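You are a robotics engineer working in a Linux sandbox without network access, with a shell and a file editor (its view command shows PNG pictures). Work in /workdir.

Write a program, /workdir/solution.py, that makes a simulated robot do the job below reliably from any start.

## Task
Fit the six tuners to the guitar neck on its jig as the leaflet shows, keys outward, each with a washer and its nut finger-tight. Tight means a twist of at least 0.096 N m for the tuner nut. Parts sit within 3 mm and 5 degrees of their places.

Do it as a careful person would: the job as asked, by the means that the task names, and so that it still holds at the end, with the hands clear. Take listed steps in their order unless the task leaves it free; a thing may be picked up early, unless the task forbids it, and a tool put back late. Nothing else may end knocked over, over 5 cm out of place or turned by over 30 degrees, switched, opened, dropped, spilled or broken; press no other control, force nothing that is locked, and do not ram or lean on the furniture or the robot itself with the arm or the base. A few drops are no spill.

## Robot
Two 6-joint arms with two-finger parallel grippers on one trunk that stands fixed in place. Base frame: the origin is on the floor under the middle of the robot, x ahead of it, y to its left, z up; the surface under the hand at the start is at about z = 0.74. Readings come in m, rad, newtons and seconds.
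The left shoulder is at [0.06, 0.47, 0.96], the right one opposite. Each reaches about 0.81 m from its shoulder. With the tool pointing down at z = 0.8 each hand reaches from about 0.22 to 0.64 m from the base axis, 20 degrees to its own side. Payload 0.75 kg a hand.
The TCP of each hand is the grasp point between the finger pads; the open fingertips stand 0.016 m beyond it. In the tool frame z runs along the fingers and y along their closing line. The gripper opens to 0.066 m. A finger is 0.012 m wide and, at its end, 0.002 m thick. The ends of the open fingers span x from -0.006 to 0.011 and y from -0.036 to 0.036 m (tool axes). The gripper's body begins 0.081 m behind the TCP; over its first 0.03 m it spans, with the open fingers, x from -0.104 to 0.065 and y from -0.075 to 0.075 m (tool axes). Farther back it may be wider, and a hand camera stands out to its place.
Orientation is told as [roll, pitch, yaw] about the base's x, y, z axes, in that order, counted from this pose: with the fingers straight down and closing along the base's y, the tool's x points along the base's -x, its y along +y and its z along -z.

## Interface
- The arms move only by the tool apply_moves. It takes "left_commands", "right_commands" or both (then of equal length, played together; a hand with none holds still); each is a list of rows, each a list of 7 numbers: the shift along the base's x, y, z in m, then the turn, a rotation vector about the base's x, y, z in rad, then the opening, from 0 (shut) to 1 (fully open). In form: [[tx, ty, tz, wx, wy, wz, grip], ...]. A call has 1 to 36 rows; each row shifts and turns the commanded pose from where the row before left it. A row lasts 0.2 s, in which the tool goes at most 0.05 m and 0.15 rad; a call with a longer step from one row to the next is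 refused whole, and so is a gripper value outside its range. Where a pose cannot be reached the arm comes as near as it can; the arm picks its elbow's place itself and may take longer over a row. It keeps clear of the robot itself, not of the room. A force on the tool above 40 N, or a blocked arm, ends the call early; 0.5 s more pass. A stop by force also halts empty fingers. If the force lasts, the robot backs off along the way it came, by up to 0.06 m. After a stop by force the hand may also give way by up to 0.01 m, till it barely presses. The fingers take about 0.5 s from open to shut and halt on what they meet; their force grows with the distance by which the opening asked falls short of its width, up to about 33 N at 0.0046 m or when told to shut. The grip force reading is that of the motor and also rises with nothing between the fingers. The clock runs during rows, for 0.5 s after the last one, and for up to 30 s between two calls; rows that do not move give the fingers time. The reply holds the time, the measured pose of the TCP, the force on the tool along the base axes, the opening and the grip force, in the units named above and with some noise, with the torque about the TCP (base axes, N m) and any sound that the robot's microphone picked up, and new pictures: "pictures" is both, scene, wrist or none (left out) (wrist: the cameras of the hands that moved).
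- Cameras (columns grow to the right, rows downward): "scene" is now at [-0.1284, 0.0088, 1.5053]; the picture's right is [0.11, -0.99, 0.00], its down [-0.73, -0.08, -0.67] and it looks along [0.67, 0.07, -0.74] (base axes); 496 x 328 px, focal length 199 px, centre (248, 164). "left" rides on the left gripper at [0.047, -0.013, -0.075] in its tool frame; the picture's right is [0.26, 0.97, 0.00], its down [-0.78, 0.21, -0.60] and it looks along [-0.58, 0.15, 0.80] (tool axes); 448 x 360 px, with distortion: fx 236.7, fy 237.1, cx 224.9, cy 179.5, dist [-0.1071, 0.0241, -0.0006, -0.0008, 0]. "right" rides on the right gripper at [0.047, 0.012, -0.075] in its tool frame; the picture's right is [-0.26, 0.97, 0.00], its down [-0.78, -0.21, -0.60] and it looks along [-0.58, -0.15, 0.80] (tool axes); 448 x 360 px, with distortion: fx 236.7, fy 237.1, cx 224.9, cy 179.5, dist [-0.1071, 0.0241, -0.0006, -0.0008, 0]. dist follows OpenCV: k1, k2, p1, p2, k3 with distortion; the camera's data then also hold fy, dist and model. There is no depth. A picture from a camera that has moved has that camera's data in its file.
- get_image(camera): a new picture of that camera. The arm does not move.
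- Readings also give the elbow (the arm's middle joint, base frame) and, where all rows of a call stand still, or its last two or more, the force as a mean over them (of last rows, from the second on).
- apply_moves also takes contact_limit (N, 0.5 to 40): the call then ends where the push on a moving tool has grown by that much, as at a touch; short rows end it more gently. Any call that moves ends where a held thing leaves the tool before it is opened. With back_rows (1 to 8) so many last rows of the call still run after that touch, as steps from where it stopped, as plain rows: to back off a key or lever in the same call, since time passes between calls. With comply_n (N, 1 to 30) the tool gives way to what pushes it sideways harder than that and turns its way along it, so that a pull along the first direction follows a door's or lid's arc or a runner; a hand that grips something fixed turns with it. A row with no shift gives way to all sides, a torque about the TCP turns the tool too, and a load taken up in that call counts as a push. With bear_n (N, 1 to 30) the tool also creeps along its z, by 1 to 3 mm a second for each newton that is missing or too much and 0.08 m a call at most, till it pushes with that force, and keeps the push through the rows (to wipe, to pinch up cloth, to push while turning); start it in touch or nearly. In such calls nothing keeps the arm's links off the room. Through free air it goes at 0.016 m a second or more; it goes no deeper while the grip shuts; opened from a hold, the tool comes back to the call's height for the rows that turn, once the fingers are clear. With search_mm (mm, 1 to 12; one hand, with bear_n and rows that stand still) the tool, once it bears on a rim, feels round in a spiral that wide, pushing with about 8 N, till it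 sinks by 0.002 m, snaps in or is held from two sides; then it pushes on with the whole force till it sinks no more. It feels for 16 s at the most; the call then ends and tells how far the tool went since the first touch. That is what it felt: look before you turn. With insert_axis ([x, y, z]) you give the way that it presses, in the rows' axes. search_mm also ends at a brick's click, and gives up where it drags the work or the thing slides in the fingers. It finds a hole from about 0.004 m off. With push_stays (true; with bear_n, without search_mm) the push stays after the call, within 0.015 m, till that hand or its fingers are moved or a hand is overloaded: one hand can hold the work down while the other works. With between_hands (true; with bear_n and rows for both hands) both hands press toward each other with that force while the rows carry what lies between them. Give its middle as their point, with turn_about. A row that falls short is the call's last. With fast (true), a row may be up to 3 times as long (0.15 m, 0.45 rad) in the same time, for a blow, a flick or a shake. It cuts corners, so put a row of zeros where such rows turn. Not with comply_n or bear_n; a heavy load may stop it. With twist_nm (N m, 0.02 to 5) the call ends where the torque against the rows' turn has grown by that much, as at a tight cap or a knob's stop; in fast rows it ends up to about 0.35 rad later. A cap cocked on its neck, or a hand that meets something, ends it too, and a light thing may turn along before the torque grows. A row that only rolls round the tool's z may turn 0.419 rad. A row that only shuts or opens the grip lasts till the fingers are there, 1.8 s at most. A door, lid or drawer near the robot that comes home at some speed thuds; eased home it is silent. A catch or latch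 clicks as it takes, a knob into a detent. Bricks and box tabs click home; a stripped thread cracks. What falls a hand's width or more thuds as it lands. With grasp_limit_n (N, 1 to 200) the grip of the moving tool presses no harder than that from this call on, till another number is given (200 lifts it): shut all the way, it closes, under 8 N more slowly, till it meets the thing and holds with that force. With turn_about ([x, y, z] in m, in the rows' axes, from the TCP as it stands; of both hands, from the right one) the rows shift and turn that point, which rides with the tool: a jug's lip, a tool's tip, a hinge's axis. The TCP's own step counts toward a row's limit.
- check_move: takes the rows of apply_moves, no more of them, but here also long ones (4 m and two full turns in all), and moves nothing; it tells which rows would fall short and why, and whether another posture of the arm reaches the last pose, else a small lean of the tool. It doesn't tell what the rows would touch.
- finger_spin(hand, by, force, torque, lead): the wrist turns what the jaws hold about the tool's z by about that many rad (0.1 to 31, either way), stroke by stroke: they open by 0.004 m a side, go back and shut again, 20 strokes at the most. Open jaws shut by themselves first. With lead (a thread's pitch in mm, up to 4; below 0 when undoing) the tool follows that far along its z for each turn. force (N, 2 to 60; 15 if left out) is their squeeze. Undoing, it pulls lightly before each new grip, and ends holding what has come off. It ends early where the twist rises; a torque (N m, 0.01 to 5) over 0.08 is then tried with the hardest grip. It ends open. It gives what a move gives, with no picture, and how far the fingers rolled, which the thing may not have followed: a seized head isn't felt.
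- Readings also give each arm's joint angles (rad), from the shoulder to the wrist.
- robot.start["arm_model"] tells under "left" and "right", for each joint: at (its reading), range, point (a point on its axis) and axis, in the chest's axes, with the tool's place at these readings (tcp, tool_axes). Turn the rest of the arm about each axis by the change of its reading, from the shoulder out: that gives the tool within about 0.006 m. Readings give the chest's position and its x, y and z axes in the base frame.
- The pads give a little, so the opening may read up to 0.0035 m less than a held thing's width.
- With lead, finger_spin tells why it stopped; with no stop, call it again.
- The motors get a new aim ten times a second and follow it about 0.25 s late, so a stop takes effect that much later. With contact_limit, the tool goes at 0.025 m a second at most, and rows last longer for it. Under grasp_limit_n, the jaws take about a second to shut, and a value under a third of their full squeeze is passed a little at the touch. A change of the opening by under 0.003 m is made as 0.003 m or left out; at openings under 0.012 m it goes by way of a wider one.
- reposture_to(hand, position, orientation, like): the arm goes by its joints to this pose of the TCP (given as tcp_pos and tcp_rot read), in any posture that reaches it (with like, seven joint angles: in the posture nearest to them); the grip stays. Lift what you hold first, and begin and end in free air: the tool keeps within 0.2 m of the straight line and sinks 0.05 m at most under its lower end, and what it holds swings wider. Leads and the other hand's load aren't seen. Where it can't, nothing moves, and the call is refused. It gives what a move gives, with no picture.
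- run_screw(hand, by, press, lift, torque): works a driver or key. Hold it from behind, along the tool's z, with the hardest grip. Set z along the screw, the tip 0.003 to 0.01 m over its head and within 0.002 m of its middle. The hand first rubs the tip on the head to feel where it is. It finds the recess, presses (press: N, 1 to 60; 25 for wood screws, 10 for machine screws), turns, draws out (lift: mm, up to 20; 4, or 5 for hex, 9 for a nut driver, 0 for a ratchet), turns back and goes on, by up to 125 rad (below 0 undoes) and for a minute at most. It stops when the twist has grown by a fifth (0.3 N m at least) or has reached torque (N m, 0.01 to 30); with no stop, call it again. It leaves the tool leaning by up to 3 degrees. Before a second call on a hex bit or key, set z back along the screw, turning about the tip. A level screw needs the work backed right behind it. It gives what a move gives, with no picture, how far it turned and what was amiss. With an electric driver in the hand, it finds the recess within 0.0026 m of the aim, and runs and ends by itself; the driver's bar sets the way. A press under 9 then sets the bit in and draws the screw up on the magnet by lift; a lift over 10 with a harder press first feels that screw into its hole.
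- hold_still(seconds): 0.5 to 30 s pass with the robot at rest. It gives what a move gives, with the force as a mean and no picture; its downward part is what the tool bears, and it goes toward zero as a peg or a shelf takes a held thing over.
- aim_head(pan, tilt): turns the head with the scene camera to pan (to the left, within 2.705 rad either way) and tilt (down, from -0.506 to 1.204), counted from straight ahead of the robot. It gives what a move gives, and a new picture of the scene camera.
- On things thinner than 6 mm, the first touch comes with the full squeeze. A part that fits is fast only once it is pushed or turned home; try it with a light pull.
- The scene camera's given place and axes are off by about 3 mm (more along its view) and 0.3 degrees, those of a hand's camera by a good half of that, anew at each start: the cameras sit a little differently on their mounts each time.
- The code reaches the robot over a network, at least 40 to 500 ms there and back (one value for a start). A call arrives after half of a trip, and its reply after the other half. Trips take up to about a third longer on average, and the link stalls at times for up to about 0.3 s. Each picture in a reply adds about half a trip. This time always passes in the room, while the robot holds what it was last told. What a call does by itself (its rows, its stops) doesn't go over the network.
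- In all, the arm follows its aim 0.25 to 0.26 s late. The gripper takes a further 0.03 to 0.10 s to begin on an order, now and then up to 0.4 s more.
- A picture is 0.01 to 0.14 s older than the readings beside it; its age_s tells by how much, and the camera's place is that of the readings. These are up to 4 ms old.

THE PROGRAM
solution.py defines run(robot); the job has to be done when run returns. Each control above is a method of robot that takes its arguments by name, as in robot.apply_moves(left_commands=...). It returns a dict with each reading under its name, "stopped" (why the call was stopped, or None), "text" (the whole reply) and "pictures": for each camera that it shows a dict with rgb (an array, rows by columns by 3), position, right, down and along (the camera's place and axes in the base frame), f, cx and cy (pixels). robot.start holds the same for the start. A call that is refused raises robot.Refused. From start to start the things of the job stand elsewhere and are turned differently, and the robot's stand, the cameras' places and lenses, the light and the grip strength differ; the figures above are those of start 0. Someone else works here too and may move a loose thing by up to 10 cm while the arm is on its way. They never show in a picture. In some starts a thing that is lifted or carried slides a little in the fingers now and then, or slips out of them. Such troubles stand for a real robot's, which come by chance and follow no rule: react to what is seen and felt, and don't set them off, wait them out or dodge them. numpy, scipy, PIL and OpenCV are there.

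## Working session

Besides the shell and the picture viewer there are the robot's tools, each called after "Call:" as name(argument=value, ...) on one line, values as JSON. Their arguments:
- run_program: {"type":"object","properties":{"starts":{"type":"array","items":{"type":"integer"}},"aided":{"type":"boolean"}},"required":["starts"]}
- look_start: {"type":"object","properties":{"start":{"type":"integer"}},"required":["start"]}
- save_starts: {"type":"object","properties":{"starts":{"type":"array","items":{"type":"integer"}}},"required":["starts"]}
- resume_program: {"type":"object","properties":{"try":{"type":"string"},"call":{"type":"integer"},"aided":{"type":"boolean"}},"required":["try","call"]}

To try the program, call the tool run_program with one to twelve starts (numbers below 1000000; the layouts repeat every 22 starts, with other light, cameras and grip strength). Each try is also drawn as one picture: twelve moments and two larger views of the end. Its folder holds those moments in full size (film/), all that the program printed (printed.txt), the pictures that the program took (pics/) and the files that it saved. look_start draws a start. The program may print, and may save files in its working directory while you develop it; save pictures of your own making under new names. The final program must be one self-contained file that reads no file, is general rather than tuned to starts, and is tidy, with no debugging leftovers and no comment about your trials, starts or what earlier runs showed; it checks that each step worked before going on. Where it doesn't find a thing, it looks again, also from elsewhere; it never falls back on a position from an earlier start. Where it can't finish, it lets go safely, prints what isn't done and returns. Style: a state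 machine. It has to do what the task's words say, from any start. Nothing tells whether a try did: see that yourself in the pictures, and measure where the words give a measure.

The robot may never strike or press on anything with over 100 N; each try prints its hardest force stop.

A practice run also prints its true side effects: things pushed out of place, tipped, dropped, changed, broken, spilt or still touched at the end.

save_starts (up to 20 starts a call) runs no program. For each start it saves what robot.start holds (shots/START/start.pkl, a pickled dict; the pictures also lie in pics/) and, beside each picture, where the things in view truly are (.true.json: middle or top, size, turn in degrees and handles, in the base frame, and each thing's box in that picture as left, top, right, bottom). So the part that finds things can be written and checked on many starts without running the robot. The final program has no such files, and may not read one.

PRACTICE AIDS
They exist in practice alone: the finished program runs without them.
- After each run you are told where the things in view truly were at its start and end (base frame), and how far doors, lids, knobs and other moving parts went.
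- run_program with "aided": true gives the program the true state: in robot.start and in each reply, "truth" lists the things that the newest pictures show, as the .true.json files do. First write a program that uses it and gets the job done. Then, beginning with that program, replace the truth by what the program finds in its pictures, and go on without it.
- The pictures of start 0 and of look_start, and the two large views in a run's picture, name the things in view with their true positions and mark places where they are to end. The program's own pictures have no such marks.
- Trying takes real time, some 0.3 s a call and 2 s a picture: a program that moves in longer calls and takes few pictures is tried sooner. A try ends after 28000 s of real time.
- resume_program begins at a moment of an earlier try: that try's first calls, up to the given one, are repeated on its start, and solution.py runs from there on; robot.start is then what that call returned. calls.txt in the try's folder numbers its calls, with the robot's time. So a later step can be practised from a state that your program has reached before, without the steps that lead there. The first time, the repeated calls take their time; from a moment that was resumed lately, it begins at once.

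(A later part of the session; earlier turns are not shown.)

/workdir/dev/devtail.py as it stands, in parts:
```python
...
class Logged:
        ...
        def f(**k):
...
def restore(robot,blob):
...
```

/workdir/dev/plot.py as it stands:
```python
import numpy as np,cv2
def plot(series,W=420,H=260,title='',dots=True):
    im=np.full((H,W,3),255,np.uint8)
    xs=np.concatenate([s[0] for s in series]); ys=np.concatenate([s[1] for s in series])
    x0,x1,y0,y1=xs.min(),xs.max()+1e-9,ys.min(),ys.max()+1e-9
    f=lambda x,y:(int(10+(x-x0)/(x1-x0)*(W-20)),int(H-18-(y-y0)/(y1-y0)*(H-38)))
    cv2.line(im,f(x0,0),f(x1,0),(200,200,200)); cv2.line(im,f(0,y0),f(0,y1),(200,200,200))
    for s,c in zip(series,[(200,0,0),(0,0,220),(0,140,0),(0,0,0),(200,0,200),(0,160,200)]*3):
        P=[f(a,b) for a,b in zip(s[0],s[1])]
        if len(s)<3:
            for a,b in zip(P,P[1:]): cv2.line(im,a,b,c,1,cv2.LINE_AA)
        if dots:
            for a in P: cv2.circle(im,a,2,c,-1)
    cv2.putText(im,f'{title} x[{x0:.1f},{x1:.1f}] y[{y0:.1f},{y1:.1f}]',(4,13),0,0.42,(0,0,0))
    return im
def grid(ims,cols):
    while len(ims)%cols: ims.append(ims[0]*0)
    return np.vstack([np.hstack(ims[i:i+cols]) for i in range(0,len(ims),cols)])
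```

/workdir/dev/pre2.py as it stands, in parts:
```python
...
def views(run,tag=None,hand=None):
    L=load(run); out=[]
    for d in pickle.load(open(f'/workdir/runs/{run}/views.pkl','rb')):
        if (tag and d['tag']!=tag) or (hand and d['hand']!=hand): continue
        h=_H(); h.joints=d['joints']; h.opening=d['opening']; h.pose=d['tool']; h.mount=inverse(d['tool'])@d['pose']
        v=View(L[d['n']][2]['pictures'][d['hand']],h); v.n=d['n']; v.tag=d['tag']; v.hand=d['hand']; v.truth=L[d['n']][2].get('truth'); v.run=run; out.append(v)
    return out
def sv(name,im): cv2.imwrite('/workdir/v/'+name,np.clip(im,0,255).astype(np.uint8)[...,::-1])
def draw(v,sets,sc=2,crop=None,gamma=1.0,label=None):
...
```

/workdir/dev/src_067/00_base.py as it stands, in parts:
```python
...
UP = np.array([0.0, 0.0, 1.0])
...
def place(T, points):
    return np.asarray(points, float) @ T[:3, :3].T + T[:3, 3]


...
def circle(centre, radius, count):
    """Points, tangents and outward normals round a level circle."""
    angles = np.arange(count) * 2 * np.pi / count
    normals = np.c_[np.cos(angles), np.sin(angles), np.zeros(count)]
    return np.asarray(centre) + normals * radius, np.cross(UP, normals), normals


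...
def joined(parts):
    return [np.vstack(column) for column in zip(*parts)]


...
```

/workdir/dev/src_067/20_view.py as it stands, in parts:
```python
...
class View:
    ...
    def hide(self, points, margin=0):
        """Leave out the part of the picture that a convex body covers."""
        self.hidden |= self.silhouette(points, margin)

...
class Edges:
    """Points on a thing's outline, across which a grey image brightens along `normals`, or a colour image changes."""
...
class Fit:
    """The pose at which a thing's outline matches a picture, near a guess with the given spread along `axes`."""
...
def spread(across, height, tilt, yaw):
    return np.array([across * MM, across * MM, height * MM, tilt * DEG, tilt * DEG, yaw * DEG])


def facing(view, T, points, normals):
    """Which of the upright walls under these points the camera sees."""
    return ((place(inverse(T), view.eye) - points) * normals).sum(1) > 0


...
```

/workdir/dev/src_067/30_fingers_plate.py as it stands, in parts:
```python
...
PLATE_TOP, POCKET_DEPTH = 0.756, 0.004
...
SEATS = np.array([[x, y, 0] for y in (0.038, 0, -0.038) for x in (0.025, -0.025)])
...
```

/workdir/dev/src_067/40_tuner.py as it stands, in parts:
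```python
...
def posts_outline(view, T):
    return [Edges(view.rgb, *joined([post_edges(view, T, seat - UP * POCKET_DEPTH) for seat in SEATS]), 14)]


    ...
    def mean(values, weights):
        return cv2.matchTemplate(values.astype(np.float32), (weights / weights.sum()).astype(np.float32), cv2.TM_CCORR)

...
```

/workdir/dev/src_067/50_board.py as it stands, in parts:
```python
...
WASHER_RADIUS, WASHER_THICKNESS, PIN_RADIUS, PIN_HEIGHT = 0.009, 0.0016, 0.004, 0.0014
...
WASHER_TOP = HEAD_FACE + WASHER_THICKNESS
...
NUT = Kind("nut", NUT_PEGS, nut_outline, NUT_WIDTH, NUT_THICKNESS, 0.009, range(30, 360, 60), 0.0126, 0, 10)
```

```bash
cd /workdir/dev; grep -n -A32 "^def washer_shown" src/50_board.py; grep -v "^==" ../runs/067_start112/out.txt | grep "^plan\|sunk\|TROUBLE\|^after\|^nut\|strokes" | cut -c1-150 | head -90
```

```text
71:def washer_shown(view, foot):
72-    """How much of a ring round this post is grey rather than yellow with wood or brass."""
73-    inner, outer = (view.project(circle(foot + UP * WASHER_TOP, radius, 36)[0]) for radius in (0.0074, 0.012))
74-    inner, outer = (sample(view.red - view.blue, uv[view.open_at(uv)]) for uv in (inner, outer))
75-    trace("washer %.2f" % np.mean(inner < 0.4 * np.nanmedian(outer)))
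76-    return np.mean(inner < 0.4 * np.nanmedian(outer))
77-
78-
79-def washer_is_down(view, foot):
80-    view.hide(cylinder(HOLE_RADIUS, WASHER_TOP, BUSH_TOP) + foot, 1)
81-    view.hide(cylinder(POST_RADIUS, BUSH_TOP, POST_TOP) + foot, 1)
82-    fit = best_fit(view, washer_outline, around(flat(foot + UP * WASHER_TOP), MM, MM), spread(0.4, 0.2, 0.3, 1))
83-    trace("flat", fit.count, round(fit.share, 2), (fit.pose[:3, 3] - foot) * 1e3)
84-    return fit.share > 0.6 and norm(fit.pose[:3, 3] - foot - UP * WASHER_TOP) < 0.002
85-
86-
87-def has_nut(view, foot, fit):
88-    """A nut that is high on its thread has a clear outline; one that is low may be dim, but hides the washer."""
89-    return fit.share > 0.52 or washer_shown(view, foot) < 0.62
90-
91-
92-def ring_likeness(view, kind):
93-    """An image that is high where the picture is dark like a washer, or brassy like a nut."""
94-    return -np.log(view.grey + 5) if kind is WASHER else np.log(view.red + 10) - 0.5 * np.log(view.blue + 10)
95-
96-
97-def find_tilted(view, kind, spots):
98-    """A fit of a ring that leans or stands on edge near one of the spots on the surface under it."""
99-    image = np.where(view.hidden, np.nan, ring_likeness(view, kind))
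100-    centres = (np.array(spots)[:, None] + lattice(*[steps(-0.012, 0.012, 0.002)] * 2, [0])).reshape(-1, 1, 3)
101-    face = circle((0, 0, 0), kind.width / 4 + HOLE_RADIUS / 2, 12)[0]
102-    outside = circle(-UP * kind.thickness / 2, kind.width / 2 + 0.004, 12)[0]
103-    guesses = []
plan left [308.86 -80.18] lean -12 az 100 cost 1.03 seat 0 spot None
plan left [312.68 -75.94] lean 12 az 260 cost 1.2 seat 0 spot None
plan left [383.42 -57.51] lean -24 az 230 cost 1.22 seat 0 spot None
sunk 2.8
plan left [313.93 -73.27] lean -12 az 110 cost 0.9 seat 1 spot None
sunk 0.4
plan left [321.69 -70.23] lean 12 az 260 cost 0.97 seat 1 spot None
sunk -0.1
plan left [321.98 -72.65] lean -12 az 140 cost 1.05 seat 1 spot None
sunk 1.3
plan left [325.64 -69.68] lean -12 az 110 cost 1.41 seat 1 spot None
plan left [326.99 -66.48] lean -12 az 80 cost 1.37 seat 1 spot None
sunk 0.9
plan left [325.36 -63.79] lean 12 az 260 cost 1.34 seat 1 spot None
sunk -3.0
plan left [327.43 -65.45] lean -12 az 140 cost 1.52 seat 1 spot None
sunk 1.9
plan right [ 392.85 -160.68] lean 12 az 80 cost 0.4 seat 2 spot [300.  -62.5]
plan left [298.92 -62.51] lean -12 az 260 cost 0.69 seat 2 spot None
sunk 2.4
plan right [ 294.09 -198.56] lean 38 az 90 cost 3.26 seat 3 spot None
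sunk -1.0
plan right [ 293.41 -196.58] lean 12 az 270 cost 0.43 seat 3 spot [300.  -62.5]
plan left [299.39 -64.1 ] lean -12 az 230 cost 0.68 seat 3 spot None
sunk 2.5
plan right [ 568.81 -230.94] lean 30 az 250 cost 2.26 seat 4 spot None
sunk 0.7
plan right [ 569.56 -226.26] lean 30 az 250 cost 2.81 seat 4 spot None
sunk 0.4
plan right [ 572.06 -225.16] lean 38 az 260 cost 3.62 seat 4 spot None
plan right [ 574.89 -220.69] lean 12 az 310 cost 0.49 seat 4 spot [300.  -62.5]
!! TROUBLE Lost a part slipped out of the fingers 678
plan right [ 625.05 -245.8 ] lean 22 az 70 cost 0.64 seat 4 spot [300.  -62.5]
plan left [300.95 -65.48] lean 12 az 100 cost 0.77 seat 4 spot None
plan left [304.88 -62.43] lean -12 az 260 cost 0.78 seat 4 spot None
sunk 1.6
plan right [ 665.27 -131.69] lean -36 az 90 cost 1.18 seat 5 spot [360.   -33.33]
plan left [366.59 -28.98] lean 12 az 260 cost 0.77 seat 5 spot None
sunk 3.6
plan washer 0 left [480.13 -32.64] lean 30 yaws 150 70 cost 2.13 peg 
after 0 [([0.469, 0.153, 0.783], 30)]
plan washer 5 right [548.95 -65.91] lean 30 yaws -91 260 cost 2.50 peg 
after 0 [([0.418, 0.078, 0.783], 28)]
after 1 [([0.418, 0.078, 0.779], 0)]
after 2 [([0.418, 0.078, 0.779], 0)]
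after 3 [([0.417, 0.078, 0.779], 0)]
after 4 [([0.417, 0.078, 0.779], 0)]
plan washer 5 left [548.95 -65.91] lean -45 yaws -61 20 cost 0.35 peg 
after 0 [([0.417, 0.078, 0.779], 0)]
plan washer 1 left [514.25 -31.02] lean 30 yaws 149 50 cost 2.47 peg 
after 0 [([0.418, 0.154, 0.779], 0)]
plan washer 2 left [480.57 -62.91] lean 30 yaws 149 70 cost 2.71 peg 
after 0 [([0.469, 0.116, 0.783], 33)]
plan washer 4 right [549.93 -29.38] lean 30 yaws -151 220 cost 2.93 peg 
after 0 [([0.468, 0.077, 0.779], 0)]
plan washer 3 right [514.03 -63.38] lean 30 yaws -91 230 cost 3.11 peg 
after 0 [([0.419, 0.116, 0.779], 0)]
plan nut 5 right [ 477.04 -131.14] lean 22 yaws -120 220 cost 1.89 peg 
strokes left lean 0.0 from 175.0 span 249.99999999999997 cost 0.34 0.03
nut 55 0.74 [-0.05  1.29 40.09] 0 expected 40.2 [([0.418, 0.079, 0.789], 0)]
nut 38 0.58 [-0.06  0.06 34.54] 4 expected 34.1 [([0.418, 0.078, 0.783], 0)]
nut 37 0.57 [ 0.    0.04 34.72] 6 expected 34.0 [([0.418, 0.078, 0.783], 0)]
nut 43 0.66 [ 0.05  0.66 33.12] 7 expected 34.0 [([0.418, 0.078, 0.783], 0)]
plan nut 4 right [546.04 -96.86] lean 30 yaws 179 220 cost 2.39 peg 
strokes left lean 0.0 from 160.0 span 309.99999999999994 cost 0.39 0.03
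nut 62 0.79 [-0.1   0.87 39.85] 28 expected 40.2 [([0.468, 0.078, 0.789], 0)]
nut 47 0.71 [-0.19  0.29 33.89] -29 expected 34.0 [([0.468, 0.078, 0.783], 0)]
nut 42 0.65 [-0.07  0.03 34.47] 4 expected 34.0 [([0.468, 0.078, 0.783], 0)]
plan nut 3 right [ 512.06 -128.94] lean 30 yaws 180 230 cost 2.93 peg 
strokes left lean 0.0 from 190.0 span 249.99999999999997 cost 0.32 0.03
nut 24 0.36 [-1.41 -1.97 39.21] -27 expected 40.2 []
strokes left lean 0.0 from 190.0 span 249.99999999999997 cost 0.32 0.03
nut 24 0.34 [ 1.12 -1.39 39.87] -1 expected 40.2 []
strokes left lean 0.0 from 190.0 span 249.99999999999997 cost 0.32 0.03
nut 20 0.33 [ 1.73 -1.67 39.63] 21 expected 40.2 []
plan nut 0 left [400.52 140.71] lean 0 yaws 6 50 cost 1.88 flat [300.  25.]
strokes left lean 0.0 from 190.0 span 249.99999999999997 cost 0.32 0.03
nut 20 0.28 [ 0.29 -1.42 40.49] 0 expected 40.2 []
plan nut 3 left [398.58 124.62] lean 12 yaws 172 30 cost 2.42 flat [330.    54.17]
plan nut 3 left [402.59 121.8 ] lean 0 yaws -8 50 cost 1.70 flat [300.  25.]
plan nut 1 left [400.82 131.61] lean 0 yaws -64 30 cost 1.58 flat 
strokes left lean 0.0 from 190.0 span 249.99999999999997 cost 0.32 0.03
nut 60 0.83 [-0.67 -0.14 41.34] 0 expected 40.2 []
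nut 25 0.39 [-1.55 -1.58 34.13] -2 expected 34.1 []
nut 32 0.55 [-0.34 -0.2  33.63] 24 expected 34.1 []
nut 39 0.6 [-0.45 -0.34 34.07] 4 expected 34.0 []
plan nut 3 right [512.05 -93.6 ] lean 30 yaws 179 230 cost 2.71 peg 
strokes left lean 0.0 from 190.0 span 249.99999999999997 cost 0.32 0.03
nut 56 0.72 [-0.26  0.36 40.91] 0 expected 40.2 [([0.418, 0.116, 0.789], 0)]
nut 41 0.63 [-0.03 -0.05 34.25] 9 expected 34.1 [([0.418, 0.116, 0.783], 0)]
```

```bash
cd /workdir/runs; grep -h -A3 "^after" 067_start*/out.txt | grep -v "^--" | tr '\n' ' ' | sed 's/after/\nafter/g' | sed 's/[][(),]/ /g' | awk '$6>20 {print $2,$5,$6,$8,"|",$10,$11,$12,$13,$14,$16}' | head -30; echo; grep -h -A3 "^after" 067_start*/out.txt | grep -v "^--" | tr '\n' ' ' | sed 's/after/\nafter/g' | sed 's/[][(),]/ /g' | awk '$6<20 {printf "%s:%s/%s ", $2,$10,$11}' | fold -w 200
```

```text
0 0.783 30 0.89 | 27 0.69 0.1 1.18 27.59 next_step
0 0.783 28 1.00 | 35 0.9 -0.41 0.29 27.6 next_step
0 0.783 33 1.00 | 30 0.77 0.2 -0.68 27.59 next_step
0 0.783 30 1.00 | 32 0.82 -0.2 -0.42 27.58 next_step
0 0.783 28 0.81 | 20 0.51 -0.13 -0.42 27.59 press_washer
0 0.783 33 1.00 | 28 0.72 0.24 -0.63 27.57 next_step
0 0.783 28 0.86 | 24 0.59 -1.21 0.92 27.6 press_washer
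0 0.783 30 0.81 | 24 0.62 -0.71 1.36 27.59 next_step
0 0.783 28 0.78 | 23 0.59 -1.5 1.17 27.6 press_washer
0 0.783 29 0.81 | 17 0.45 0.29 -0.45 27.58 press_washer
0 0.783 30 0.64 | press_washer 743 down 3 0.84 1.04
0 0.783 29 0.61 | press_washer 795 down 2 -0.44 0.51
0 0.783 29 0.67 | press_washer 836 down 1 -0.67 1.15
0 0.783 29 1.00 | 37 0.95 -0.28 0.25 27.57 next_step
0 0.783 28 1.00 | 33 0.85 -0.39 0.23 27.57 next_step
0 0.783 29 0.31 | search_ring 684 posts 51 0.42 0.6
0 0.783 29 0.81 | 11 0.39 -0.04 -1.64 27.8 press_washer

:/ 0:30/1.0 0:39/1.0 0:36/0.92 0:38/0.97 0:29/0.91 0:29/0.91 0:27/0.82 0:39/1.0 0:39/1.0 1:press_washer/990 2:press_washer/1013 3:press_washer/1024 4:search_ring/1045 0:22/0.76 0:39/1.0 0:36/0.92 0:39
/1.0 0:25/0.81 0:39/1.0 1:36/0.92 0:27/0.9 1:39/1.0 0:29/0.88 0:39/1.0 0:31/0.97 0:39/1.0 0:32/0.97 0:39/1.0 0:32/1.0 0:32/0.97 0:32/1.0 0:30/0.97 0:38/0.97 0:29/1.0 0:26/0.79 0:27/0.82 1:29/0.85 1:29
/0.78 1:27/0.82 1:39/1.0 0:20/0.59 1:22/0.71 0:23/0.7 0:25/0.76 0:29/0.74 0:28/0.72 0:28/0.85 0:23/0.7 0:28/0.9 0:24/0.8 0:26/0.87 0:25/0.83 0:24/0.83 0:36/0.92 0:39/1.0 0:38/0.97 0:39/1.0 0:23/0.79 0
:35/0.9 0:37/0.95 1:11/0.38 2:19/0.68 0:23/0.79 0:20/0.69 
```

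```bash
cd /workdir/runs; awk '/plan nut 3 right \[ 512.06/{f=1} f' 067_start112/out.txt | cut -c1-175 | head -100
```

```text
plan nut 3 right [ 512.06 -128.94] lean 30 yaws 180 230 cost 2.93 peg 
== pick_ring [1618]
near 59 0.82 [-1.89 -0.62 -0.41] [ 0.42 -0.49  0.24]
  shut 8 [ 0.    0.52 -0.17] op 13.7 []
  lifted [-0.13  0.61 10.25] op 13.7 [] []
== place_ring [1634]
in hand 35 0.76 [0.52 0.14 0.23] [-3.98 -7.92 -1.24] [([0.421, 0.118, 0.802], 2)]
  posts 56 0.46 [-2.06 -1.05 -0.44]
in hand 34 0.71 [-0.08  0.12  0.07] [14.03 -1.41 -1.89] [([0.416, 0.117, 0.798], 2)]
  posts 64 0.58 [-2.   -0.84 -0.79]
  settled [-0.99  0.12 -0.06]
  down to 2.1 op 13.7
== plan_strokes [1679]
strokes left lean 0.0 from 190.0 span 249.99999999999997 cost 0.32 0.03
== check_nut [1681]
  posts 81 0.45 [ 0.02 -0.15 -0.47]
nut 24 0.36 [-1.41 -1.97 39.21] -27 expected 40.2 []
washer 1.00
== search_ring [1682]
  posts 64 0.32 [-1.17 -0.6  -0.41]
washer 0.59
== plan_strokes [1685]
strokes left lean 0.0 from 190.0 span 249.99999999999997 cost 0.32 0.03
== check_nut [1687]
  posts 84 0.42 [-0.29  0.59 -0.56]
nut 24 0.34 [ 1.12 -1.39 39.87] -1 expected 40.2 []
washer 1.00
== search_ring [1688]
  posts 92 0.46 [-2.29 -0.37 -0.22]
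== plan_strokes [1691]
strokes left lean 0.0 from 190.0 span 249.99999999999997 cost 0.32 0.03
== check_nut [1693]
  posts 84 0.42 [-0.58  0.45 -0.71]
nut 20 0.33 [ 1.73 -1.67 39.63] 21 expected 40.2 []
washer 1.00
== search_ring [1694]
  posts 84 0.43 [-2.36 -0.43 -0.12]
washer 0.86
tilted 54 0.76 [399.31 142.7  784.88] 79 -180
tilted 63 0.82 [397.39 140.84 784.9 ] 96 178
found nut [400.52 140.71 785.25] False True
== choose_ring [1700]
relocate 1.0 [-0.35  1.67 -2.34] -0.11397940183059294
plan nut 0 left [400.52 140.71] lean 0 yaws 6 50 cost 1.88 flat [300.  25.]
== pick_ring [1703]
  shut 4 [2.87 1.98 0.25] op 0.0 []
== put_ring_off [1713]
== search_ring [1713]
  posts 80 0.5 [-0.13  0.88  0.23]
== plan_strokes [1715]
strokes left lean 0.0 from 190.0 span 249.99999999999997 cost 0.32 0.03
== check_nut [1716]
  posts 75 0.56 [ 0.27 -0.41  0.08]
nut 20 0.28 [ 0.29 -1.42 40.49] 0 expected 40.2 []
washer 0.97
== search_ring [1717]
  posts 74 0.45 [-0.45  0.17 -0.19]
washer 1.00
tilted 25 0.46 [400.64  90.41 787.55] 29 95
relocate 1.0 [ 0.01 -0.32 -2.43] -0.04210686539056292
loose nut 0.27 [407.63 130.08 784.3 ]
tilted 63 0.81 [401.65 124.6  785.12] 103 0
tilted 60 0.77 [398.44 129.05 785.02] 96 -1
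found nut [398.58 124.62 785.84] False True
== choose_ring [1728]
relocate 1.0 [-1.53 -1.39 -2.29] -0.11347993117354767
plan nut 3 left [398.58 124.62] lean 12 yaws 172 30 cost 2.42 flat [330.    54.17]
== pick_ring [1730]
  shut 15 [ 2.42  5.73 -1.93] op 0.0 []
== put_ring_off [1752]
== search_ring [1752]
  posts 77 0.39 [-1.88  0.16 -0.57]
washer 1.00
tilted 66 0.93 [399.5  121.8  786.51] 79 -180
tilted 34 0.68 [407.71 125.82 786.28] 85 34
found nut [402.59 121.8  785.93] False True
== choose_ring [1757]
relocate 1.0 [-0.08  0.5  -2.21] 0.055240001961973775
plan nut 3 left [402.59 121.8 ] lean 0 yaws -8 50 cost 1.70 flat [300.  25.]
== pick_ring [1759]
  shut 5 [ 0.11  0.79 -0.17] op 0.9 [([0.407, 0.126, 0.782], 178)]
== put_ring_off [1770]
== search_ring [1770]
  posts 88 0.44 [-1.65 -0.77  0.02]
washer 1.00
tilted 40 0.58 [476.71 142.1  787.12] 65 21
relocate 1.0 [ 0.31 -0.31 -2.11] -0.03419328233505313
loose nut 0.75 [401.32 131.29 784.3 ]
found nut [400.82 131.61 784.3 ] False False
== choose_ring [1777]
relocate 1.0 [-0.12 -0.09 -2.21] 0.03563453283477467
plan nut 1 left [400.82 131.61] lean 0 yaws -64 30 cost 1.58 flat 
== pick_ring [1779]
near 58 0.74 [2.06 0.72 0.03] [ 0.58  0.22 -3.47]
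    down 4 [ 0.58  0.13 -0.06] 2
  shut 9 [-0.03 -3.71  3.8 ] op 13.7 []
  lifted [3.56 0.31 9.9 ] op 13.7 [] []
== place_ring [1795]
in hand 42 0.86 [-1.1  -0.09 -0.55] [ 0.68  0.39 -0.52] []
  posts 38 0.48 [ 0.04  0.13 -0.22]
```

```bash
cd /workdir/dev; cat pre2.py | head -60; cat src/20_view.py | sed -n 1,140p
```

```text
import glob,pickle,sys
exec(''.join(open(_f).read() for _f in sorted(glob.glob('/workdir/dev/src/*.py'))))
trace=print
from plot import plot,grid
np.set_printoptions(suppress=True,linewidth=200,precision=2)
def load(run): return pickle.load(open(f'/workdir/runs/{run}/log.pkl','rb'))
class _H: pass
def views(run,tag=None,hand=None):
    L=load(run); out=[]
    for d in pickle.load(open(f'/workdir/runs/{run}/views.pkl','rb')):
        if (tag and d['tag']!=tag) or (hand and d['hand']!=hand): continue
        h=_H(); h.joints=d['joints']; h.opening=d['opening']; h.pose=d['tool']; h.mount=inverse(d['tool'])@d['pose']
        v=View(L[d['n']][2]['pictures'][d['hand']],h); v.n=d['n']; v.tag=d['tag']; v.hand=d['hand']; v.truth=L[d['n']][2].get('truth'); v.run=run; out.append(v)
    return out
def sv(name,im): cv2.imwrite('/workdir/v/'+name,np.clip(im,0,255).astype(np.uint8)[...,::-1])
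def draw(v,sets,sc=2,crop=None,gamma=1.0,label=None):
    im=cv2.resize((255*(v.rgb/255)**gamma).astype(np.uint8),None,fx=sc,fy=sc,interpolation=cv2.INTER_CUBIC)
    for P,c in zip(sets,[(0,255,0),(0,255,255),(255,0,255),(255,255,0),(60,120,255)]*9):
        if len(P):
            for q in v.project(P): cv2.circle(im,tuple(np.clip(np.round((q+.5)*sc-.5),-9999,9999).astype(int)),1,c,-1)
    if crop is not None:
        c,r=crop; u=np.round((v.project(np.array(c))+.5)*sc).astype(int); r=int(r*sc); im=cv2.copyMakeBorder(im,2*r,2*r,2*r,2*r,0); u=np.clip(u,-r,[448*sc+r,360*sc+r]).astype(int); im=im[u[1]+r:u[1]+3*r,u[0]+r:u[0]+3*r]
    im=np.ascontiguousarray(im[::-1,::-1]); cv2.putText(im,str(label if label is not None else getattr(v,'n','')),(3,14),0,0.5,(255,255,0)); return im
# ---------------------------------------------------------------- pictures

def camera_pose(picture):
    u, _, vt = np.linalg.svd(np.array([picture["right"], picture["down"], picture["along"]], float).T)
    return frame(u @ vt, picture["position"])


def sample(image, uv):
    if image.ndim == 3:
        return np.stack([sample(channel, uv) for channel in cv2.split(image)], -1)
    return map_coordinates(image, [uv[..., 1], uv[..., 0]], order=1, cval=np.nan)


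class View:
    """A picture together with its camera's pose and lens."""

    def __init__(self, picture, hand=None):
        self.rgb = picture["rgb"].astype(np.float32)
        self.red, self.green, self.blue = cv2.split(self.rgb)
        self.grey = self.rgb.mean(2)
        self.focal = np.array([picture["f"], picture.get("fy", picture["f"])])
        self.centre = np.array([picture["cx"], picture["cy"]])
        self.lens = np.array(picture.get("dist", np.zeros(5)), float)
        self.hidden = np.zeros(self.grey.shape, np.uint8)
        self.pose = camera_pose(picture)
        if hand:
            self.joints, self.opening, self.tool = hand.joints, hand.opening, hand.pose
            self.pose = self.tool @ hand.mount
            for side in (-1, 1):
                self.hide(place(self.tool, finger_hull(side, self.opening)), 2)

    @property
    def eye(self):
        return self.pose[:3, 3]

    def project(self, points):
        local = (np.asarray(points) - self.eye) @ self.pose[:3, :3]
        depth = np.maximum(local[..., 2], MM)
        x, y = local[..., 0] / depth, local[..., 1] / depth
        r2 = np.minimum(x * x + y * y, 3)
        k1, k2, p1, p2, k3 = self.lens
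        gain = 1 + r2 * (k1 + r2 * (k2 + r2 * k3))
        return np.stack([x * gain + 2 * p1 * x * y + p2 * (r2 + 2 * x * x),
                         y * gain + p1 * (r2 + 2 * y * y) + 2 * p2 * x * y], -1) * self.focal + self.centre

    def faces(self, points):
        """Whether the points are within about 33 degrees of the camera's axis."""
        rays = points - self.eye
        return rays @ self.pose[:3, 2] > 0.84 * norm(rays, -1)

    def at_height(self, uv, z):
        """Where the rays through the pixels meet the level z."""
        matrix = np.array([[self.focal[0], 0, self.centre[0]], [0, self.focal[1], self.centre[1]], [0, 0, 1]])
        xy = cv2.undistortPoints(np.asarray(uv, float).reshape(-1, 1, 2), matrix, self.lens).reshape(-1, 2)
        rays = np.c_[xy, np.ones(len(xy))] @ self.pose[:3, :3].T
        return self.eye + rays * ((z - self.eye[2]) / np.minimum(rays[:, 2], -1e-3))[:, None]

    def silhouette(self, points, margin=0):
        mask = np.zeros_like(self.hidden)
        hull = cv2.convexHull(np.round(np.clip(self.project(points), -2000, 2000) * 8).astype(np.int32))
        cv2.fillConvexPoly(mask, hull, 1, shift=3)
        return cv2.dilate(mask, np.ones((2 * margin + 1,) * 2, np.uint8)) if margin else mask

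    def hide(self, points, margin=0):
        """Leave out the part of the picture that a convex body covers."""
        self.hidden |= self.silhouette(points, margin)

    def open_at(self, uv):
        return sample(self.hidden.astype(np.float32), uv) < 0.01

    def plan(self, image, T, half, step):
        """The image as seen from above on the xy plane of T; NaN where it is hidden."""
        xs, ys = (np.arange(-round(h / step), round(h / step) + 1) * step for h in half)
        grid = np.stack(np.meshgrid(xs, ys, [0.0], indexing="ij"), -1)[:, :, 0]
        uv = self.project(place(T, grid))
        return np.where(self.open_at(uv), sample(image, uv), np.nan)


class Edges:
    """Points on a thing's outline, across which a grey image brightens along `normals`, or a colour image changes."""

    def __init__(self, image, points, tangents, normals, step, weight=1.0, check=None):
        self.image, self.points, self.tangents, self.normals = image, points, tangents, normals
        self.step, self.weight, self.check = step, weight, check

    def measure(self, view, T, radius):
        """Search the picture across each projected point for the edge; gives the hits."""
        uv = view.project(place(T, self.points))
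        along = unit(view.project(place(T, self.points + self.tangents * 1e-4)) - uv)
        across = along[:, ::-1] * [1, -1]
        outward = view.project(place(T, self.points + self.normals * 1e-4)) - uv
        across *= np.sign((outward * across).sum(1))[:, None]
        offsets = np.arange(-radius - 1.5, radius + 1.51, 0.5)
        profile = sample(self.image, uv[:, None] + across[:, None] * offsets[:, None])
        rise = profile[:, 4:] - profile[:, :-4]
        rise = np.nan_to_num(norm(rise, 2) if rise.ndim == 3 else rise, nan=-999)
        best = np.clip(rise.argmax(1), 1, rise.shape[1] - 2)
        before, peak, after = (rise[np.arange(len(rise)), best + k] for k in (-1, 0, 1))
        offset = offsets[best + 2] + 0.25 * (before - after) / np.minimum(before - 2 * peak + after, -1e-6)
        good = (peak > self.step) & (peak >= np.maximum(before, after)) & (np.minimum(before, after) > -900)
        hits = uv + across * np.where(good, offset, 0)[:, None]
        visible = view.open_at(uv)
        good &= visible & view.open_at(hits)
        if self.check:
            good &= self.check(hits, across)
        return self.points[good], hits[good], across[good], np.full(good.sum(), self.weight), visible.sum()


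class Fit:
    """The pose at which a thing's outline matches a picture, near a guess with the given spread along `axes`."""

    def __init__(self, view, outline, guess, spread, radii=(6, 4, 2.5, 1.5), axes=np.eye(3)):
        x = np.zeros(6)

        def pose(x):
            return frame(rot(axes @ x[3:]) @ guess[:3, :3], guess[:3, 3] + axes @ x[:3])

        def misses(x):
            return ((view.project(place(pose(x), points)) - hits) * across).sum(1)

        for radius in radii:
            found = [edges.measure(view, pose(x), radius) for edges in outline(view, pose(x))]
            points, hits, across, weights = (np.concatenate([f[k] for f in found]) for k in range(4))
            scale = max(0.4, radius / 4)
            for _ in range(4):
                miss = misses(x)
                J = np.stack([(misses(x + 1e-6 * e) - miss) / 1e-6 for e in np.eye(6)], 1)
                w = weights / (1 + (miss / scale) ** 2) / (2 * scale) ** 2
                information = J.T @ (J * w[:, None])
                x = x - np.linalg.solve(information + np.diag(spread ** -2), J.T @ (w * miss) + x / spread ** 2)
        self.pose = pose(x)
        self.count = int((np.abs(misses(x)) < 0.8).sum())
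        self.share = self.count / max(sum(f[4] for f in found), 1)


def best_fit(view, outline, guesses, freedom, axes=np.eye(3)):
    return max((Fit(view, outline, guess, freedom, (3, 2, 1.5, 1.5), axes) for guess in guesses), key=lambda fit: fit.count)


def around(guess, reach, step=1.5 * MM):
```

```bash
cd /workdir/dev; cat > z3.py <<'E'
exec(open('pre2.py').read())
V=views('067_start112')
print(sorted(set(v.tag for v in V)))
ims=[]
P=np.array([0.418,0.116,0.790])
for v in V:
    if 1630<v.n<1720 and v.tag in('see_held_ring','check_nut','place_ring','search_ring'):
        ims.append(draw(v,[P[None]],4,crop=(P,45),label=f'{v.n} {v.tag}',gamma=0.8))
ims=ims[:8]
sv('a.png',np.vstack([np.hstack(ims[:4]),np.hstack(ims[4:8])]))
E
python3 z3.py; sed -n 1,70p src/50_board.py
```

```text
['align_neck', 'calibrate_arms', 'carry_neck', 'check_neck', 'check_nut', 'check_tuner', 'check_tuners', 'check_washer', 'choose_ring', 'find_neck', 'lower_neck', 'pick_neck', 'pick_ring', 'pick_tuner', 'place_ring', 'search_ring', 'search_tuners', 'seat_tuner', 'survey']
# ---------------------------------------------------------------- the peg board, washers and nuts
# A washer's or nut's frame stands in the middle of its top face; a nut has flats towards +x and -x.

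BOARD, BOARD_TOP, PEG_TOP = rectangle(-0.0725, 0.0725, -0.055, 0.055), TABLE + 0.012, 0.008
WASHER_RADIUS, WASHER_THICKNESS, PIN_RADIUS, PIN_HEIGHT = 0.009, 0.0016, 0.004, 0.0014
NUT_WIDTH, NUT_THICKNESS, BORE_RADIUS, THREAD_PITCH = 0.014, 0.0063, 0.005, 0.001
HEXAGON = circle((0, 0, 0), NUT_WIDTH / np.sqrt(3), 6)[0][:, :2] @ rot_z(np.pi / 2)[:2, :2].T
WASHER_PEGS = lattice([-0.051, -0.017], [-0.034, 0, 0.034], [PEG_TOP + WASHER_THICKNESS])
NUT_PEGS = lattice([0.017, 0.051], [-0.034, 0, 0.034], [PEG_TOP + NUT_THICKNESS])
ALL_PEGS = np.vstack([WASHER_PEGS, NUT_PEGS])
BOARD_POINTS = np.vstack([lattice(steps(-0.0725, 0.0725, 0.005), steps(-0.055, 0.055, 0.005), [0]),
                          *[circle([*peg[:2], PEG_TOP + 0.002], 0.0065, 8)[0] for peg in ALL_PEGS]])
BOARD_PATTERN = Pattern(3 * MM, (grown(BOARD, 0.015), -1), (BOARD, 1),
                        *[(disc(peg, 0.011), 0) for peg in ALL_PEGS])


def board_outline(view, T):
    points, tangents, normals = polygon(BOARD, 0, 0.005, 0.06)
    wall = facing(view, T, points, normals)
    return [Edges(view.blue, points[k], tangents[k], -normals[k], 20, weight) for k, weight in ((~wall, 1.0), (wall, 0.2))]


def spot_board(scene, guess):
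    return BOARD_PATTERN.search(scene, scene.blue, guess, 0.3, range(-90, 90, 6))


def locate_board(view, guess, reach=0.11):
    rough, _ = BOARD_PATTERN.search(view, view.blue, guess, reach, np.arange(-36, 37, 3))
    return Fit(view, board_outline, rough, spread(4, 1.5, 0.3, 3), (8, 6, 4, 2.5, 1.5))


def brass_end_ahead(view, board):
    """The full board's pose, turned so that +x points to the nuts."""
    rings = np.vstack([circle(peg, 0.0061, 12)[0] for peg in NUT_PEGS])
    return max([board, board @ flat((0, 0, 0), np.pi)],
               key=lambda T: np.nansum(sample(view.green - view.blue, view.project(place(T, rings)))))


def washer_outline(view, T):
    parts = []
    for radius, outward in ((WASHER_RADIUS, 1), (HOLE_RADIUS, -1)):
        points, tangents, normals = circle((0, 0, 0), radius, int(radius * 4400))
        wall = facing(view, T, points, outward * normals)
        parts.append((points - UP * WASHER_THICKNESS * wall[:, None], tangents, outward * normals))
    return [Edges(view.rgb.max(2), *joined(parts), 12)]


def pin_outline(view, T):
    """The end of the peg that stands in a washer."""
    points, tangents, normals = circle(UP * PIN_HEIGHT, PIN_RADIUS, 28)
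    far = normals @ unit(place(inverse(T), view.eye)) < 0.25
    return [Edges(view.red, points[far], tangents[far], -normals[far], 12)]


def nut_outline(view, T):
    top, bottom = polygon(HEXAGON, 0, 0.0012), polygon(HEXAGON, -NUT_THICKNESS, 0.0012)
    wall = facing(view, T, top[0], top[2])
    return [Edges(view.rgb, *joined([top, [column[wall] for column in bottom], circle((0, 0, 0), BORE_RADIUS, 24)]), 14)]


def find_nut(view, foot, yaw, top):
    """A fit of the nut on this post: at about the expected height, unless it is plainly elsewhere on its thread."""
    def fit(guesses):
        return best_fit(view, nut_outline, [T @ flat((0, 0, 0), turn * DEG) for T in guesses for turn in (0, -20, 20)], spread(0.4, 1, 1.5, 8))

    view.hide(cylinder(POST_RADIUS, LOOSE_NUT_TOP, POST_TOP) + foot, 1)
    anywhere = fit([flat(foot + UP * z, yaw) for z in steps(TIGHT_NUT_TOP, LOOSE_NUT_TOP, 1.3 * MM)])
    return anywhere if anywhere.share > 0.85 else fit(around(flat(foot + UP * max(top, TIGHT_NUT_TOP), yaw), 1.6 * MM))
```

View /workdir/v/a.png

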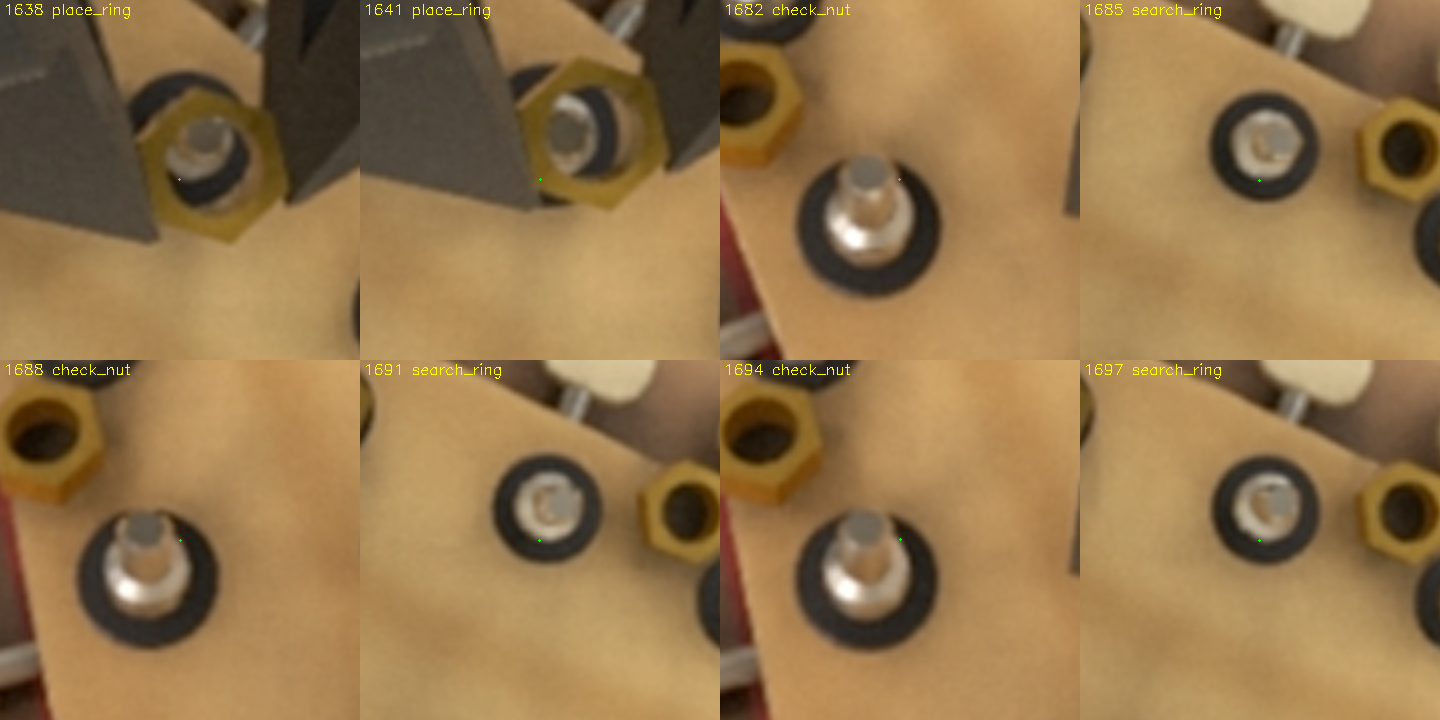

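```bash
cd /workdir/dev; cat > z4.py <<'E'
exec(open('pre2.py').read())
exec(open('devtail.py').read())
trace=lambda *a:None
import os
class _R: n=0; log=[]
def job_before(run,n):
    k=max(int(f[:-4]) for f in os.listdir(f'/workdir/runs/{run}/ck') if int(f[:-4])<n)
    return restore(_R(),open(f'/workdir/runs/{run}/ck/{k}.pkl','rb').read())[0]
def rims(view,T,seats):
    p,t,nn=joined([circle(SEATS[k]+UP*(WASHER_TOP-POCKET_DEPTH),WASHER_RADIUS,28) for k in seats])
    wall=facing(view,T,p,nn)
    return [Edges(view.red,p-UP*WASHER_THICKNESS*wall[:,None],t,nn,25)]
for run in sys.argv[1:]:
  out=[]
  for v in views(run):
    if v.tag not in ('place_ring','search_ring','check_nut'): continue
    job=job_before(run,v.n); room=job.room
    if len(room.washers)<6: continue
    if v.tag=='place_ring': v.hide(place(v.tool@job.held,NUT.body),1)
    a=Fit(v,posts_outline,room.plate,spread(1,0.4,0.1,0.3),(4,3,2,1.5,1.5))
    b=Fit(v,lambda v,T:rims(v,T,range(6)),room.plate,spread(1,0.4,0.1,0.3),(4,3,2,1.5,1.5))
    c=Fit(v,lambda v,T:rims(v,T,range(6))+posts_outline(v,T),room.plate,spread(1.5,1,0.1,0.3),(6,4,3,2,1.5,1.5))
    s=SEATS[job.seat]; f=lambda F:(place(F.pose,s)-place(room.plate,s))*1e3
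    out.append((v.n,v.tag,a.share,b.share,c.share,f(a),f(b),f(c)))
  for tag in ('place_ring','check_nut'):
    o=[x for x in out if x[1]==tag]
    d=np.array([x[5]-x[7] for x in o]); 
    print(run[-8:],tag,len(o),'shares %.2f %.2f %.2f'%tuple(np.mean([x[2:5] for x in o],0)),'min %.2f'%min(x[4] for x in o),'rms a-c',np.sqrt((d**2).mean(0)),'max',np.abs(d).max(0), 'b-c',np.abs([x[6]-x[7] for x in o]).max(0))
  if '112' in run:
    for x in out:
      if 1600<x[0]<1720: print(x[0],x[1],'%.2f %.2f %.2f'%x[2:5],*x[5:])
E
time python3 z4.py 067_start112 067_start110 067_start113 067_start126 067_start20 2>&1 | tail -32
```

```text
start112 place_ring 14 shares 0.52 0.58 0.54 min 0.44 rms a-c [0.49 0.6  0.41] max [1.67 1.84 0.83] b-c [0.3  0.44 0.83]
start112 check_nut 25 shares 0.50 0.58 0.51 min 0.42 rms a-c [0.32 0.43 0.42] max [1.09 1.26 1.21] b-c [0.37 0.4  0.88]
1604 check_nut 0.49 0.61 0.54 [-0.42 -0.51  0.12] [-0.36 -0.38 -0.  ] [-0.4  -0.51  0.09]
1615 check_nut 0.57 0.64 0.63 [ 0.28 -0.55  0.07] [-0.17  0.21 -0.05] [-0.13  0.17 -0.29]
1638 place_ring 0.46 0.70 0.57 [-2.06 -1.05 -0.44] [-2.19 -0.83 -0.31] [-2.06 -0.93 -0.68]
1641 place_ring 0.58 0.70 0.61 [-2.   -0.84 -0.79] [-2.17 -0.72 -0.34] [-1.96 -0.75 -1.  ]
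1682 check_nut 0.45 0.48 0.45 [ 0.02 -0.15 -0.47] [ 0.06 -0.04 -0.31] [ 0.19  0.17 -0.96]
1685 search_ring 0.32 0.70 0.52 [-1.17 -0.6  -0.41] [-2.44 -0.37 -0.36] [-2.47 -0.46 -0.72]
1688 check_nut 0.42 0.48 0.47 [-0.29  0.59 -0.56] [-0.23  0.25 -0.46] [-0.02  0.64 -1.17]
1691 search_ring 0.46 0.66 0.58 [-2.29 -0.37 -0.22] [-2.27 -0.13 -0.27] [-2.3  -0.21 -0.53]
1694 check_nut 0.42 0.48 0.49 [-0.58  0.45 -0.71] [-0.2   0.33 -0.48] [-0.11  0.64 -1.22]
1697 search_ring 0.43 0.74 0.58 [-2.36 -0.43 -0.12] [-2.27 -0.18 -0.27] [-2.33 -0.33 -0.42]
1700 search_ring 0.44 0.60 0.49 [-0.18  0.12 -0.17] [-0.12 -0.16 -0.12] [-0.02 -0.06 -0.44]
1715 search_ring 0.50 0.67 0.58 [-0.13  0.88  0.23] [ 0.04 -0.32 -0.1 ] [-0.1  -0.3  -0.82]
1717 check_nut 0.56 0.71 0.48 [ 0.27 -0.41  0.08] [-0.38  0.02 -0.42] [-0.18  0.11 -1.13]
1719 search_ring 0.45 0.69 0.56 [-0.45  0.17 -0.19] [-0.06 -0.23 -0.02] [-0.17 -0.26 -0.47]
start110 place_ring 12 shares 0.60 0.67 0.60 min 0.53 rms a-c [0.78 0.4  0.49] max [1.66 0.81 1.14] b-c [0.51 0.27 1.26]
start110 check_nut 25 shares 0.60 0.57 0.54 min 0.42 rms a-c [0.26 0.18 0.26] max [0.68 0.41 0.78] b-c [0.52 0.34 1.12]
start113 place_ring 12 shares 0.59 0.59 0.57 min 0.50 rms a-c [0.31 0.29 0.4 ] max [0.57 0.79 0.77] b-c [0.16 0.47 0.57]
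start113 check_nut 21 shares 0.55 0.58 0.52 min 0.43 rms a-c [0.46 0.4  0.25] max [1.06 1.05 0.6 ] b-c [0.9  1.14 0.55]
start126 place_ring 12 shares 0.54 0.63 0.54 min 0.44 rms a-c [0.29 0.36 0.35] max [0.66 0.82 0.71] b-c [0.67 0.3  0.83]
start126 check_nut 35 shares 0.55 0.54 0.47 min 0.38 rms a-c [0.34 0.43 0.36] max [0.77 0.97 0.83] b-c [0.68 0.55 0.82]
_start20 place_ring 12 shares 0.51 0.71 0.58 min 0.46 rms a-c [0.32 0.23 0.61] max [0.8  0.61 1.1 ] b-c [0.22 0.4  1.03]
_start20 check_nut 19 shares 0.54 0.65 0.56 min 0.44 rms a-c [0.16 0.24 0.32] max [0.5  0.77 0.76] b-c [0.14 0.18 0.74]
real	0m21.570s
user	0m19.450s
sys	0m1.445s
```

```bash
cd /workdir/dev; python3 lg.py 067_start112 1640 1682 right "tuner nut" 2>&1 | cut -c1-190 | head -50; cat src/10_hand.py | sed -n 1,400p | grep -n "def " | head -50
```

```text
1640 1 -2.2 0.5 -1.0 | p 406.9 114.3 814.7 r -2.6 29.2 -133.5 op 13.7 F 12 20 -4 | 416 117 798 t2 y-41.0
1641 get_image
1642 1 7.3 -4.4 0.8 | p 407.4 113.9 815.2 r -2.7 29.2 -133.3 op 13.7 F 10 20 -3 | 417 117 799 t2 y-41.0
1643 1 -6.3 3.3 -2.5 | p 408.9 113.3 815.3 r -2.6 29.3 -133.5 op 13.7 F 6 10 -3 | 418 116 799 t2 y-41.0
1644 1 -0.9 2.2 -4.5 | p 407.4 115.5 816.5 r -2.7 29.7 -133.5 op 13.7 F 1 -1 -2 | 417 119 800 t2 y-41.0
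1645 1 4.3 -4.5 4.1 | p 406.7 114.4 813.6 r -2.7 29.4 -133.4 op 13.7 F 10 20 -4 | 416 118 797 t2 y-41.0
1646 1 0.4 -0.8 -5.0 | p 406.5 114.0 811.0 r -2.7 29.5 -133.4 op 13.7 F 9 17 -4 | 416 117 795 t2 y-41.0
1647 1 -0.1 -0.6 -6.0 | p 407.0 114.7 809.8 r -2.9 29.9 -133.5 op 13.7 F 6 13 -2 | 417 118 794 t2 y-41.0
1648 1 -0.2 -1.1 -9.0 | p 408.6 113.6 804.4 r -2.9 30.3 -133.4 op 13.7 F 8 15 1 | 418 117 789 t0 y-41.0
1649 1 -6.1 5.9 0.3 | p 407.9 112.9 804.8 r -2.7 30.0 -133.8 op 13.7 F -8 -18 1 | 418 116 789 t0 y-41.0
1650 1 -0.5 1.4 0.5 | p 407.9 113.1 804.8 r -2.6 29.8 -133.8 op 13.7 F -9 -19 1 | 418 116 789 t0 y-41.0
1651 1 -0.6 1.0 0.0 | p 408.0 113.7 804.8 r -2.5 29.7 -133.9 op 13.7 F -4 -10 2 | 418 117 789 t0 y-41.0
1652 1 -0.6 0.7 0.0 | p 408.1 113.8 804.8 r -2.5 29.7 -133.9 op 13.7 F -10 -22 3 | 418 117 789 t1 y-41.0
1653 1 -0.8 0.6 0.4 | p 408.1 113.8 804.9 r -2.5 29.7 -134.0 op 13.7 F -6 -14 0 | 418 117 789 t1 y-41.0
1654 1 -0.8 0.6 0.0 | p 408.1 113.9 804.9 r -2.5 29.7 -134.0 op 13.7 F -2 -6 2 | 418 117 789 t1 y-41.0
1655 1 -0.8 0.6 0.2 | p 408.1 113.9 804.9 r -2.5 29.7 -134.1 op 13.7 F -6 -15 1 | 418 117 789 t1 y-41.0
1656 1 -0.8 0.6 0.3 | p 408.1 114.0 804.9 r -2.4 29.6 -134.1 op 13.7 F -10 -22 2 | 418 117 789 t1 y-41.0
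1657 1 -0.7 0.7 0.9 | p 408.1 114.0 804.9 r -2.4 29.6 -134.2 op 13.7 F -5 -14 2 | 418 117 789 t1 y-41.0
1658 1 -0.8 0.5 0.5 | p 408.0 114.0 805.0 r -2.4 29.6 -134.3 op 13.7 F -8 -20 1 | 418 117 789 t1 y-41.0
1659 1 -0.7 0.5 0.3 | p 407.9 114.0 805.0 r -2.4 29.6 -134.3 op 13.7 F -8 -21 1 | 418 117 789 t1 y-41.0
1660 1 -0.7 0.5 0.1 | p 407.9 114.0 805.0 r -2.3 29.5 -134.4 op 13.7 F -8 -21 0 | 418 117 789 t1 y-41.0
1661 1 -0.6 0.6 0.5 | p 407.9 114.1 805.0 r -2.3 29.5 -134.4 op 13.7 F -4 -11 -1 | 418 117 789 t1 y-42.0
1662 1 -0.7 0.5 0.2 | p 407.8 114.5 805.7 r -2.2 29.5 -134.4 op 13.7 F -8 -20 0 | 418 117 790 t1 y-42.0
1663 1 -1.3 -0.9 1.2 | p 407.8 114.6 804.9 r -2.2 29.6 -134.5 op 13.7 F 11 15 0 | 418 117 789 t1 y-42.0
1664 1 0.2 1.5 -0.6 | p 407.8 114.4 805.5 r -2.2 29.5 -134.5 op 13.7 F -6 -17 -0 | 418 117 789 t1 y-42.0
1665 1 -1.3 -0.9 1.0 | p 407.9 114.7 804.8 r -2.2 29.6 -134.6 op 13.7 F 11 12 -1 | 418 117 789 t1 y-42.0
1666 1 0.1 1.5 0.0 | p 407.7 114.5 806.1 r -2.1 29.5 -134.6 op 13.7 F -6 -16 0 | 418 117 790 t1 y-42.0
1667 1 -1.3 -1.1 0.0 | p 407.6 114.6 806.5 r -2.1 29.5 -134.5 op 13.7 F 5 1 1 | 418 117 790 t1 y-42.0
1668 1 -0.6 -0.1 -2.6 | p 408.2 114.8 804.7 r -2.1 29.8 -134.6 op 13.7 F 11 13 2 | 418 117 789 t1 y-42.0
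1669 1 -0.1 1.7 0.5 | p 407.9 114.6 804.9 r -2.1 29.7 -134.7 op 13.7 F -6 -17 -0 | 418 117 789 t1 y-42.0
1670 1 -1.3 -1.0 5.2 | p 407.0 114.0 805.1 r -2.0 29.4 -134.7 op 13.7 F 3 -4 -3 | 417 117 789 t1 y-42.0
1671 1 -0.3 0.1 -3.5 | p 407.2 114.3 805.3 r -2.1 29.6 -134.7 op 13.7 F 6 6 -0 | 417 117 789 t1 y-42.0
1672 1 -0.4 -0.1 -2.3 | p 407.7 114.7 804.7 r -2.1 29.8 -134.8 op 13.7 F 10 8 2 | 418 117 789 t1 y-42.0
1673 1 -0.5 -0.1 -1.6 | p 407.9 114.8 804.7 r -2.1 30.0 -134.8 op 13.7 F 12 12 3 | 418 117 789 t1 y-42.0
1674 1 -0.6 -0.1 -1.2 | p 408.0 114.9 804.6 r -2.1 30.1 -134.9 op 13.7 F 11 12 2 | 418 118 789 t1 y-42.0
1675 1 -0.6 0.0 -0.5 | p 408.0 114.9 804.6 r -2.1 30.2 -134.9 op 13.7 F 10 11 3 | 418 118 789 t1 y-42.0
1676 1 -0.6 -0.1 -0.8 | p 407.9 114.9 804.6 r -2.1 30.2 -134.9 op 13.7 F 10 11 2 | 418 118 789 t1 y-42.0
1677 1 -0.6 0.0 -0.7 | p 407.7 114.7 804.6 r -2.2 30.5 -134.9 op 13.7 F 11 14 1 | 418 117 789 t1 y-42.0
1678 1 0.0 0.0 0.0 | p 403.4 115.8 800.5 r -2.1 30.5 -134.8 op 21.5 F 12 12 -1 | 417 117 789 t0 y-42.0
1679 2 1.0 3.0 32.1 | p 393.8 120.6 816.5 r -2.5 29.8 -134.2 op 20.7 F 2 1 -5 | 414 125 787 t101 y127.0
1680 36 -86.4 -647.6 119.5 | p 296.8 -509.7 967.0 r -0.2 -0.1 -1.9 op 20.7 F -5 2 -4 |
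1681 apply_moves  | p 298.2 -510.5 968.2 r -0.1 -0.2 -2.2 op 20.7 F -4 1 -2 |
1682 get_image
18:    def __init__(self, robot, name):
30:    def forward(self, q):
36:    def backward(self, T):
47:    def jacobian(self, q):
57:    def pose_at(self, q):
60:    def joints_for(self, T):
64:    def pose(self):
67:    def margin(self, T):
74:    def friction(self, q):
77:    def aim_for(self, q, slack):
82:    def note(self, reply):
89:    def send(self, rows, **options):
104:    def rows_through(self, poses, pace=1.0, since=None):
122:    def follow(self, poses, pace=1.0, since=None, **options):
125:    def go(self, goal, step=0.02, **options):
129:    def allows(self, T):
135:    def swing(self, start, goal):
148:    def keep_off(self, T, height):
158:    def travel(self, goal, height=CLEAR_LEVEL, **options):
165:    def point_jacobian(self, held):
169:    def give(self, held):
174:    def nudge(self, shift, held=(0, 0, 0), **options):
179:        def motion(step):
193:    def lead(self, shift, held, way):
202:    def press(self, force, held, way):
206:    def touch_down(self, goal, held, beyond):
218:    def ease(self):
222:    def error(self, goal, held):
225:    def settle(self, goal, held=(0, 0, 0), across=0.4 * MM, height=0.8 * MM, angle=0.7 * DEG, tries=14):
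239:    def kneel(self, goal, gap):
251:    def straddle(self, goal, width):
259:    def set_opening(self, width, **options):
263:    def look(self):
```

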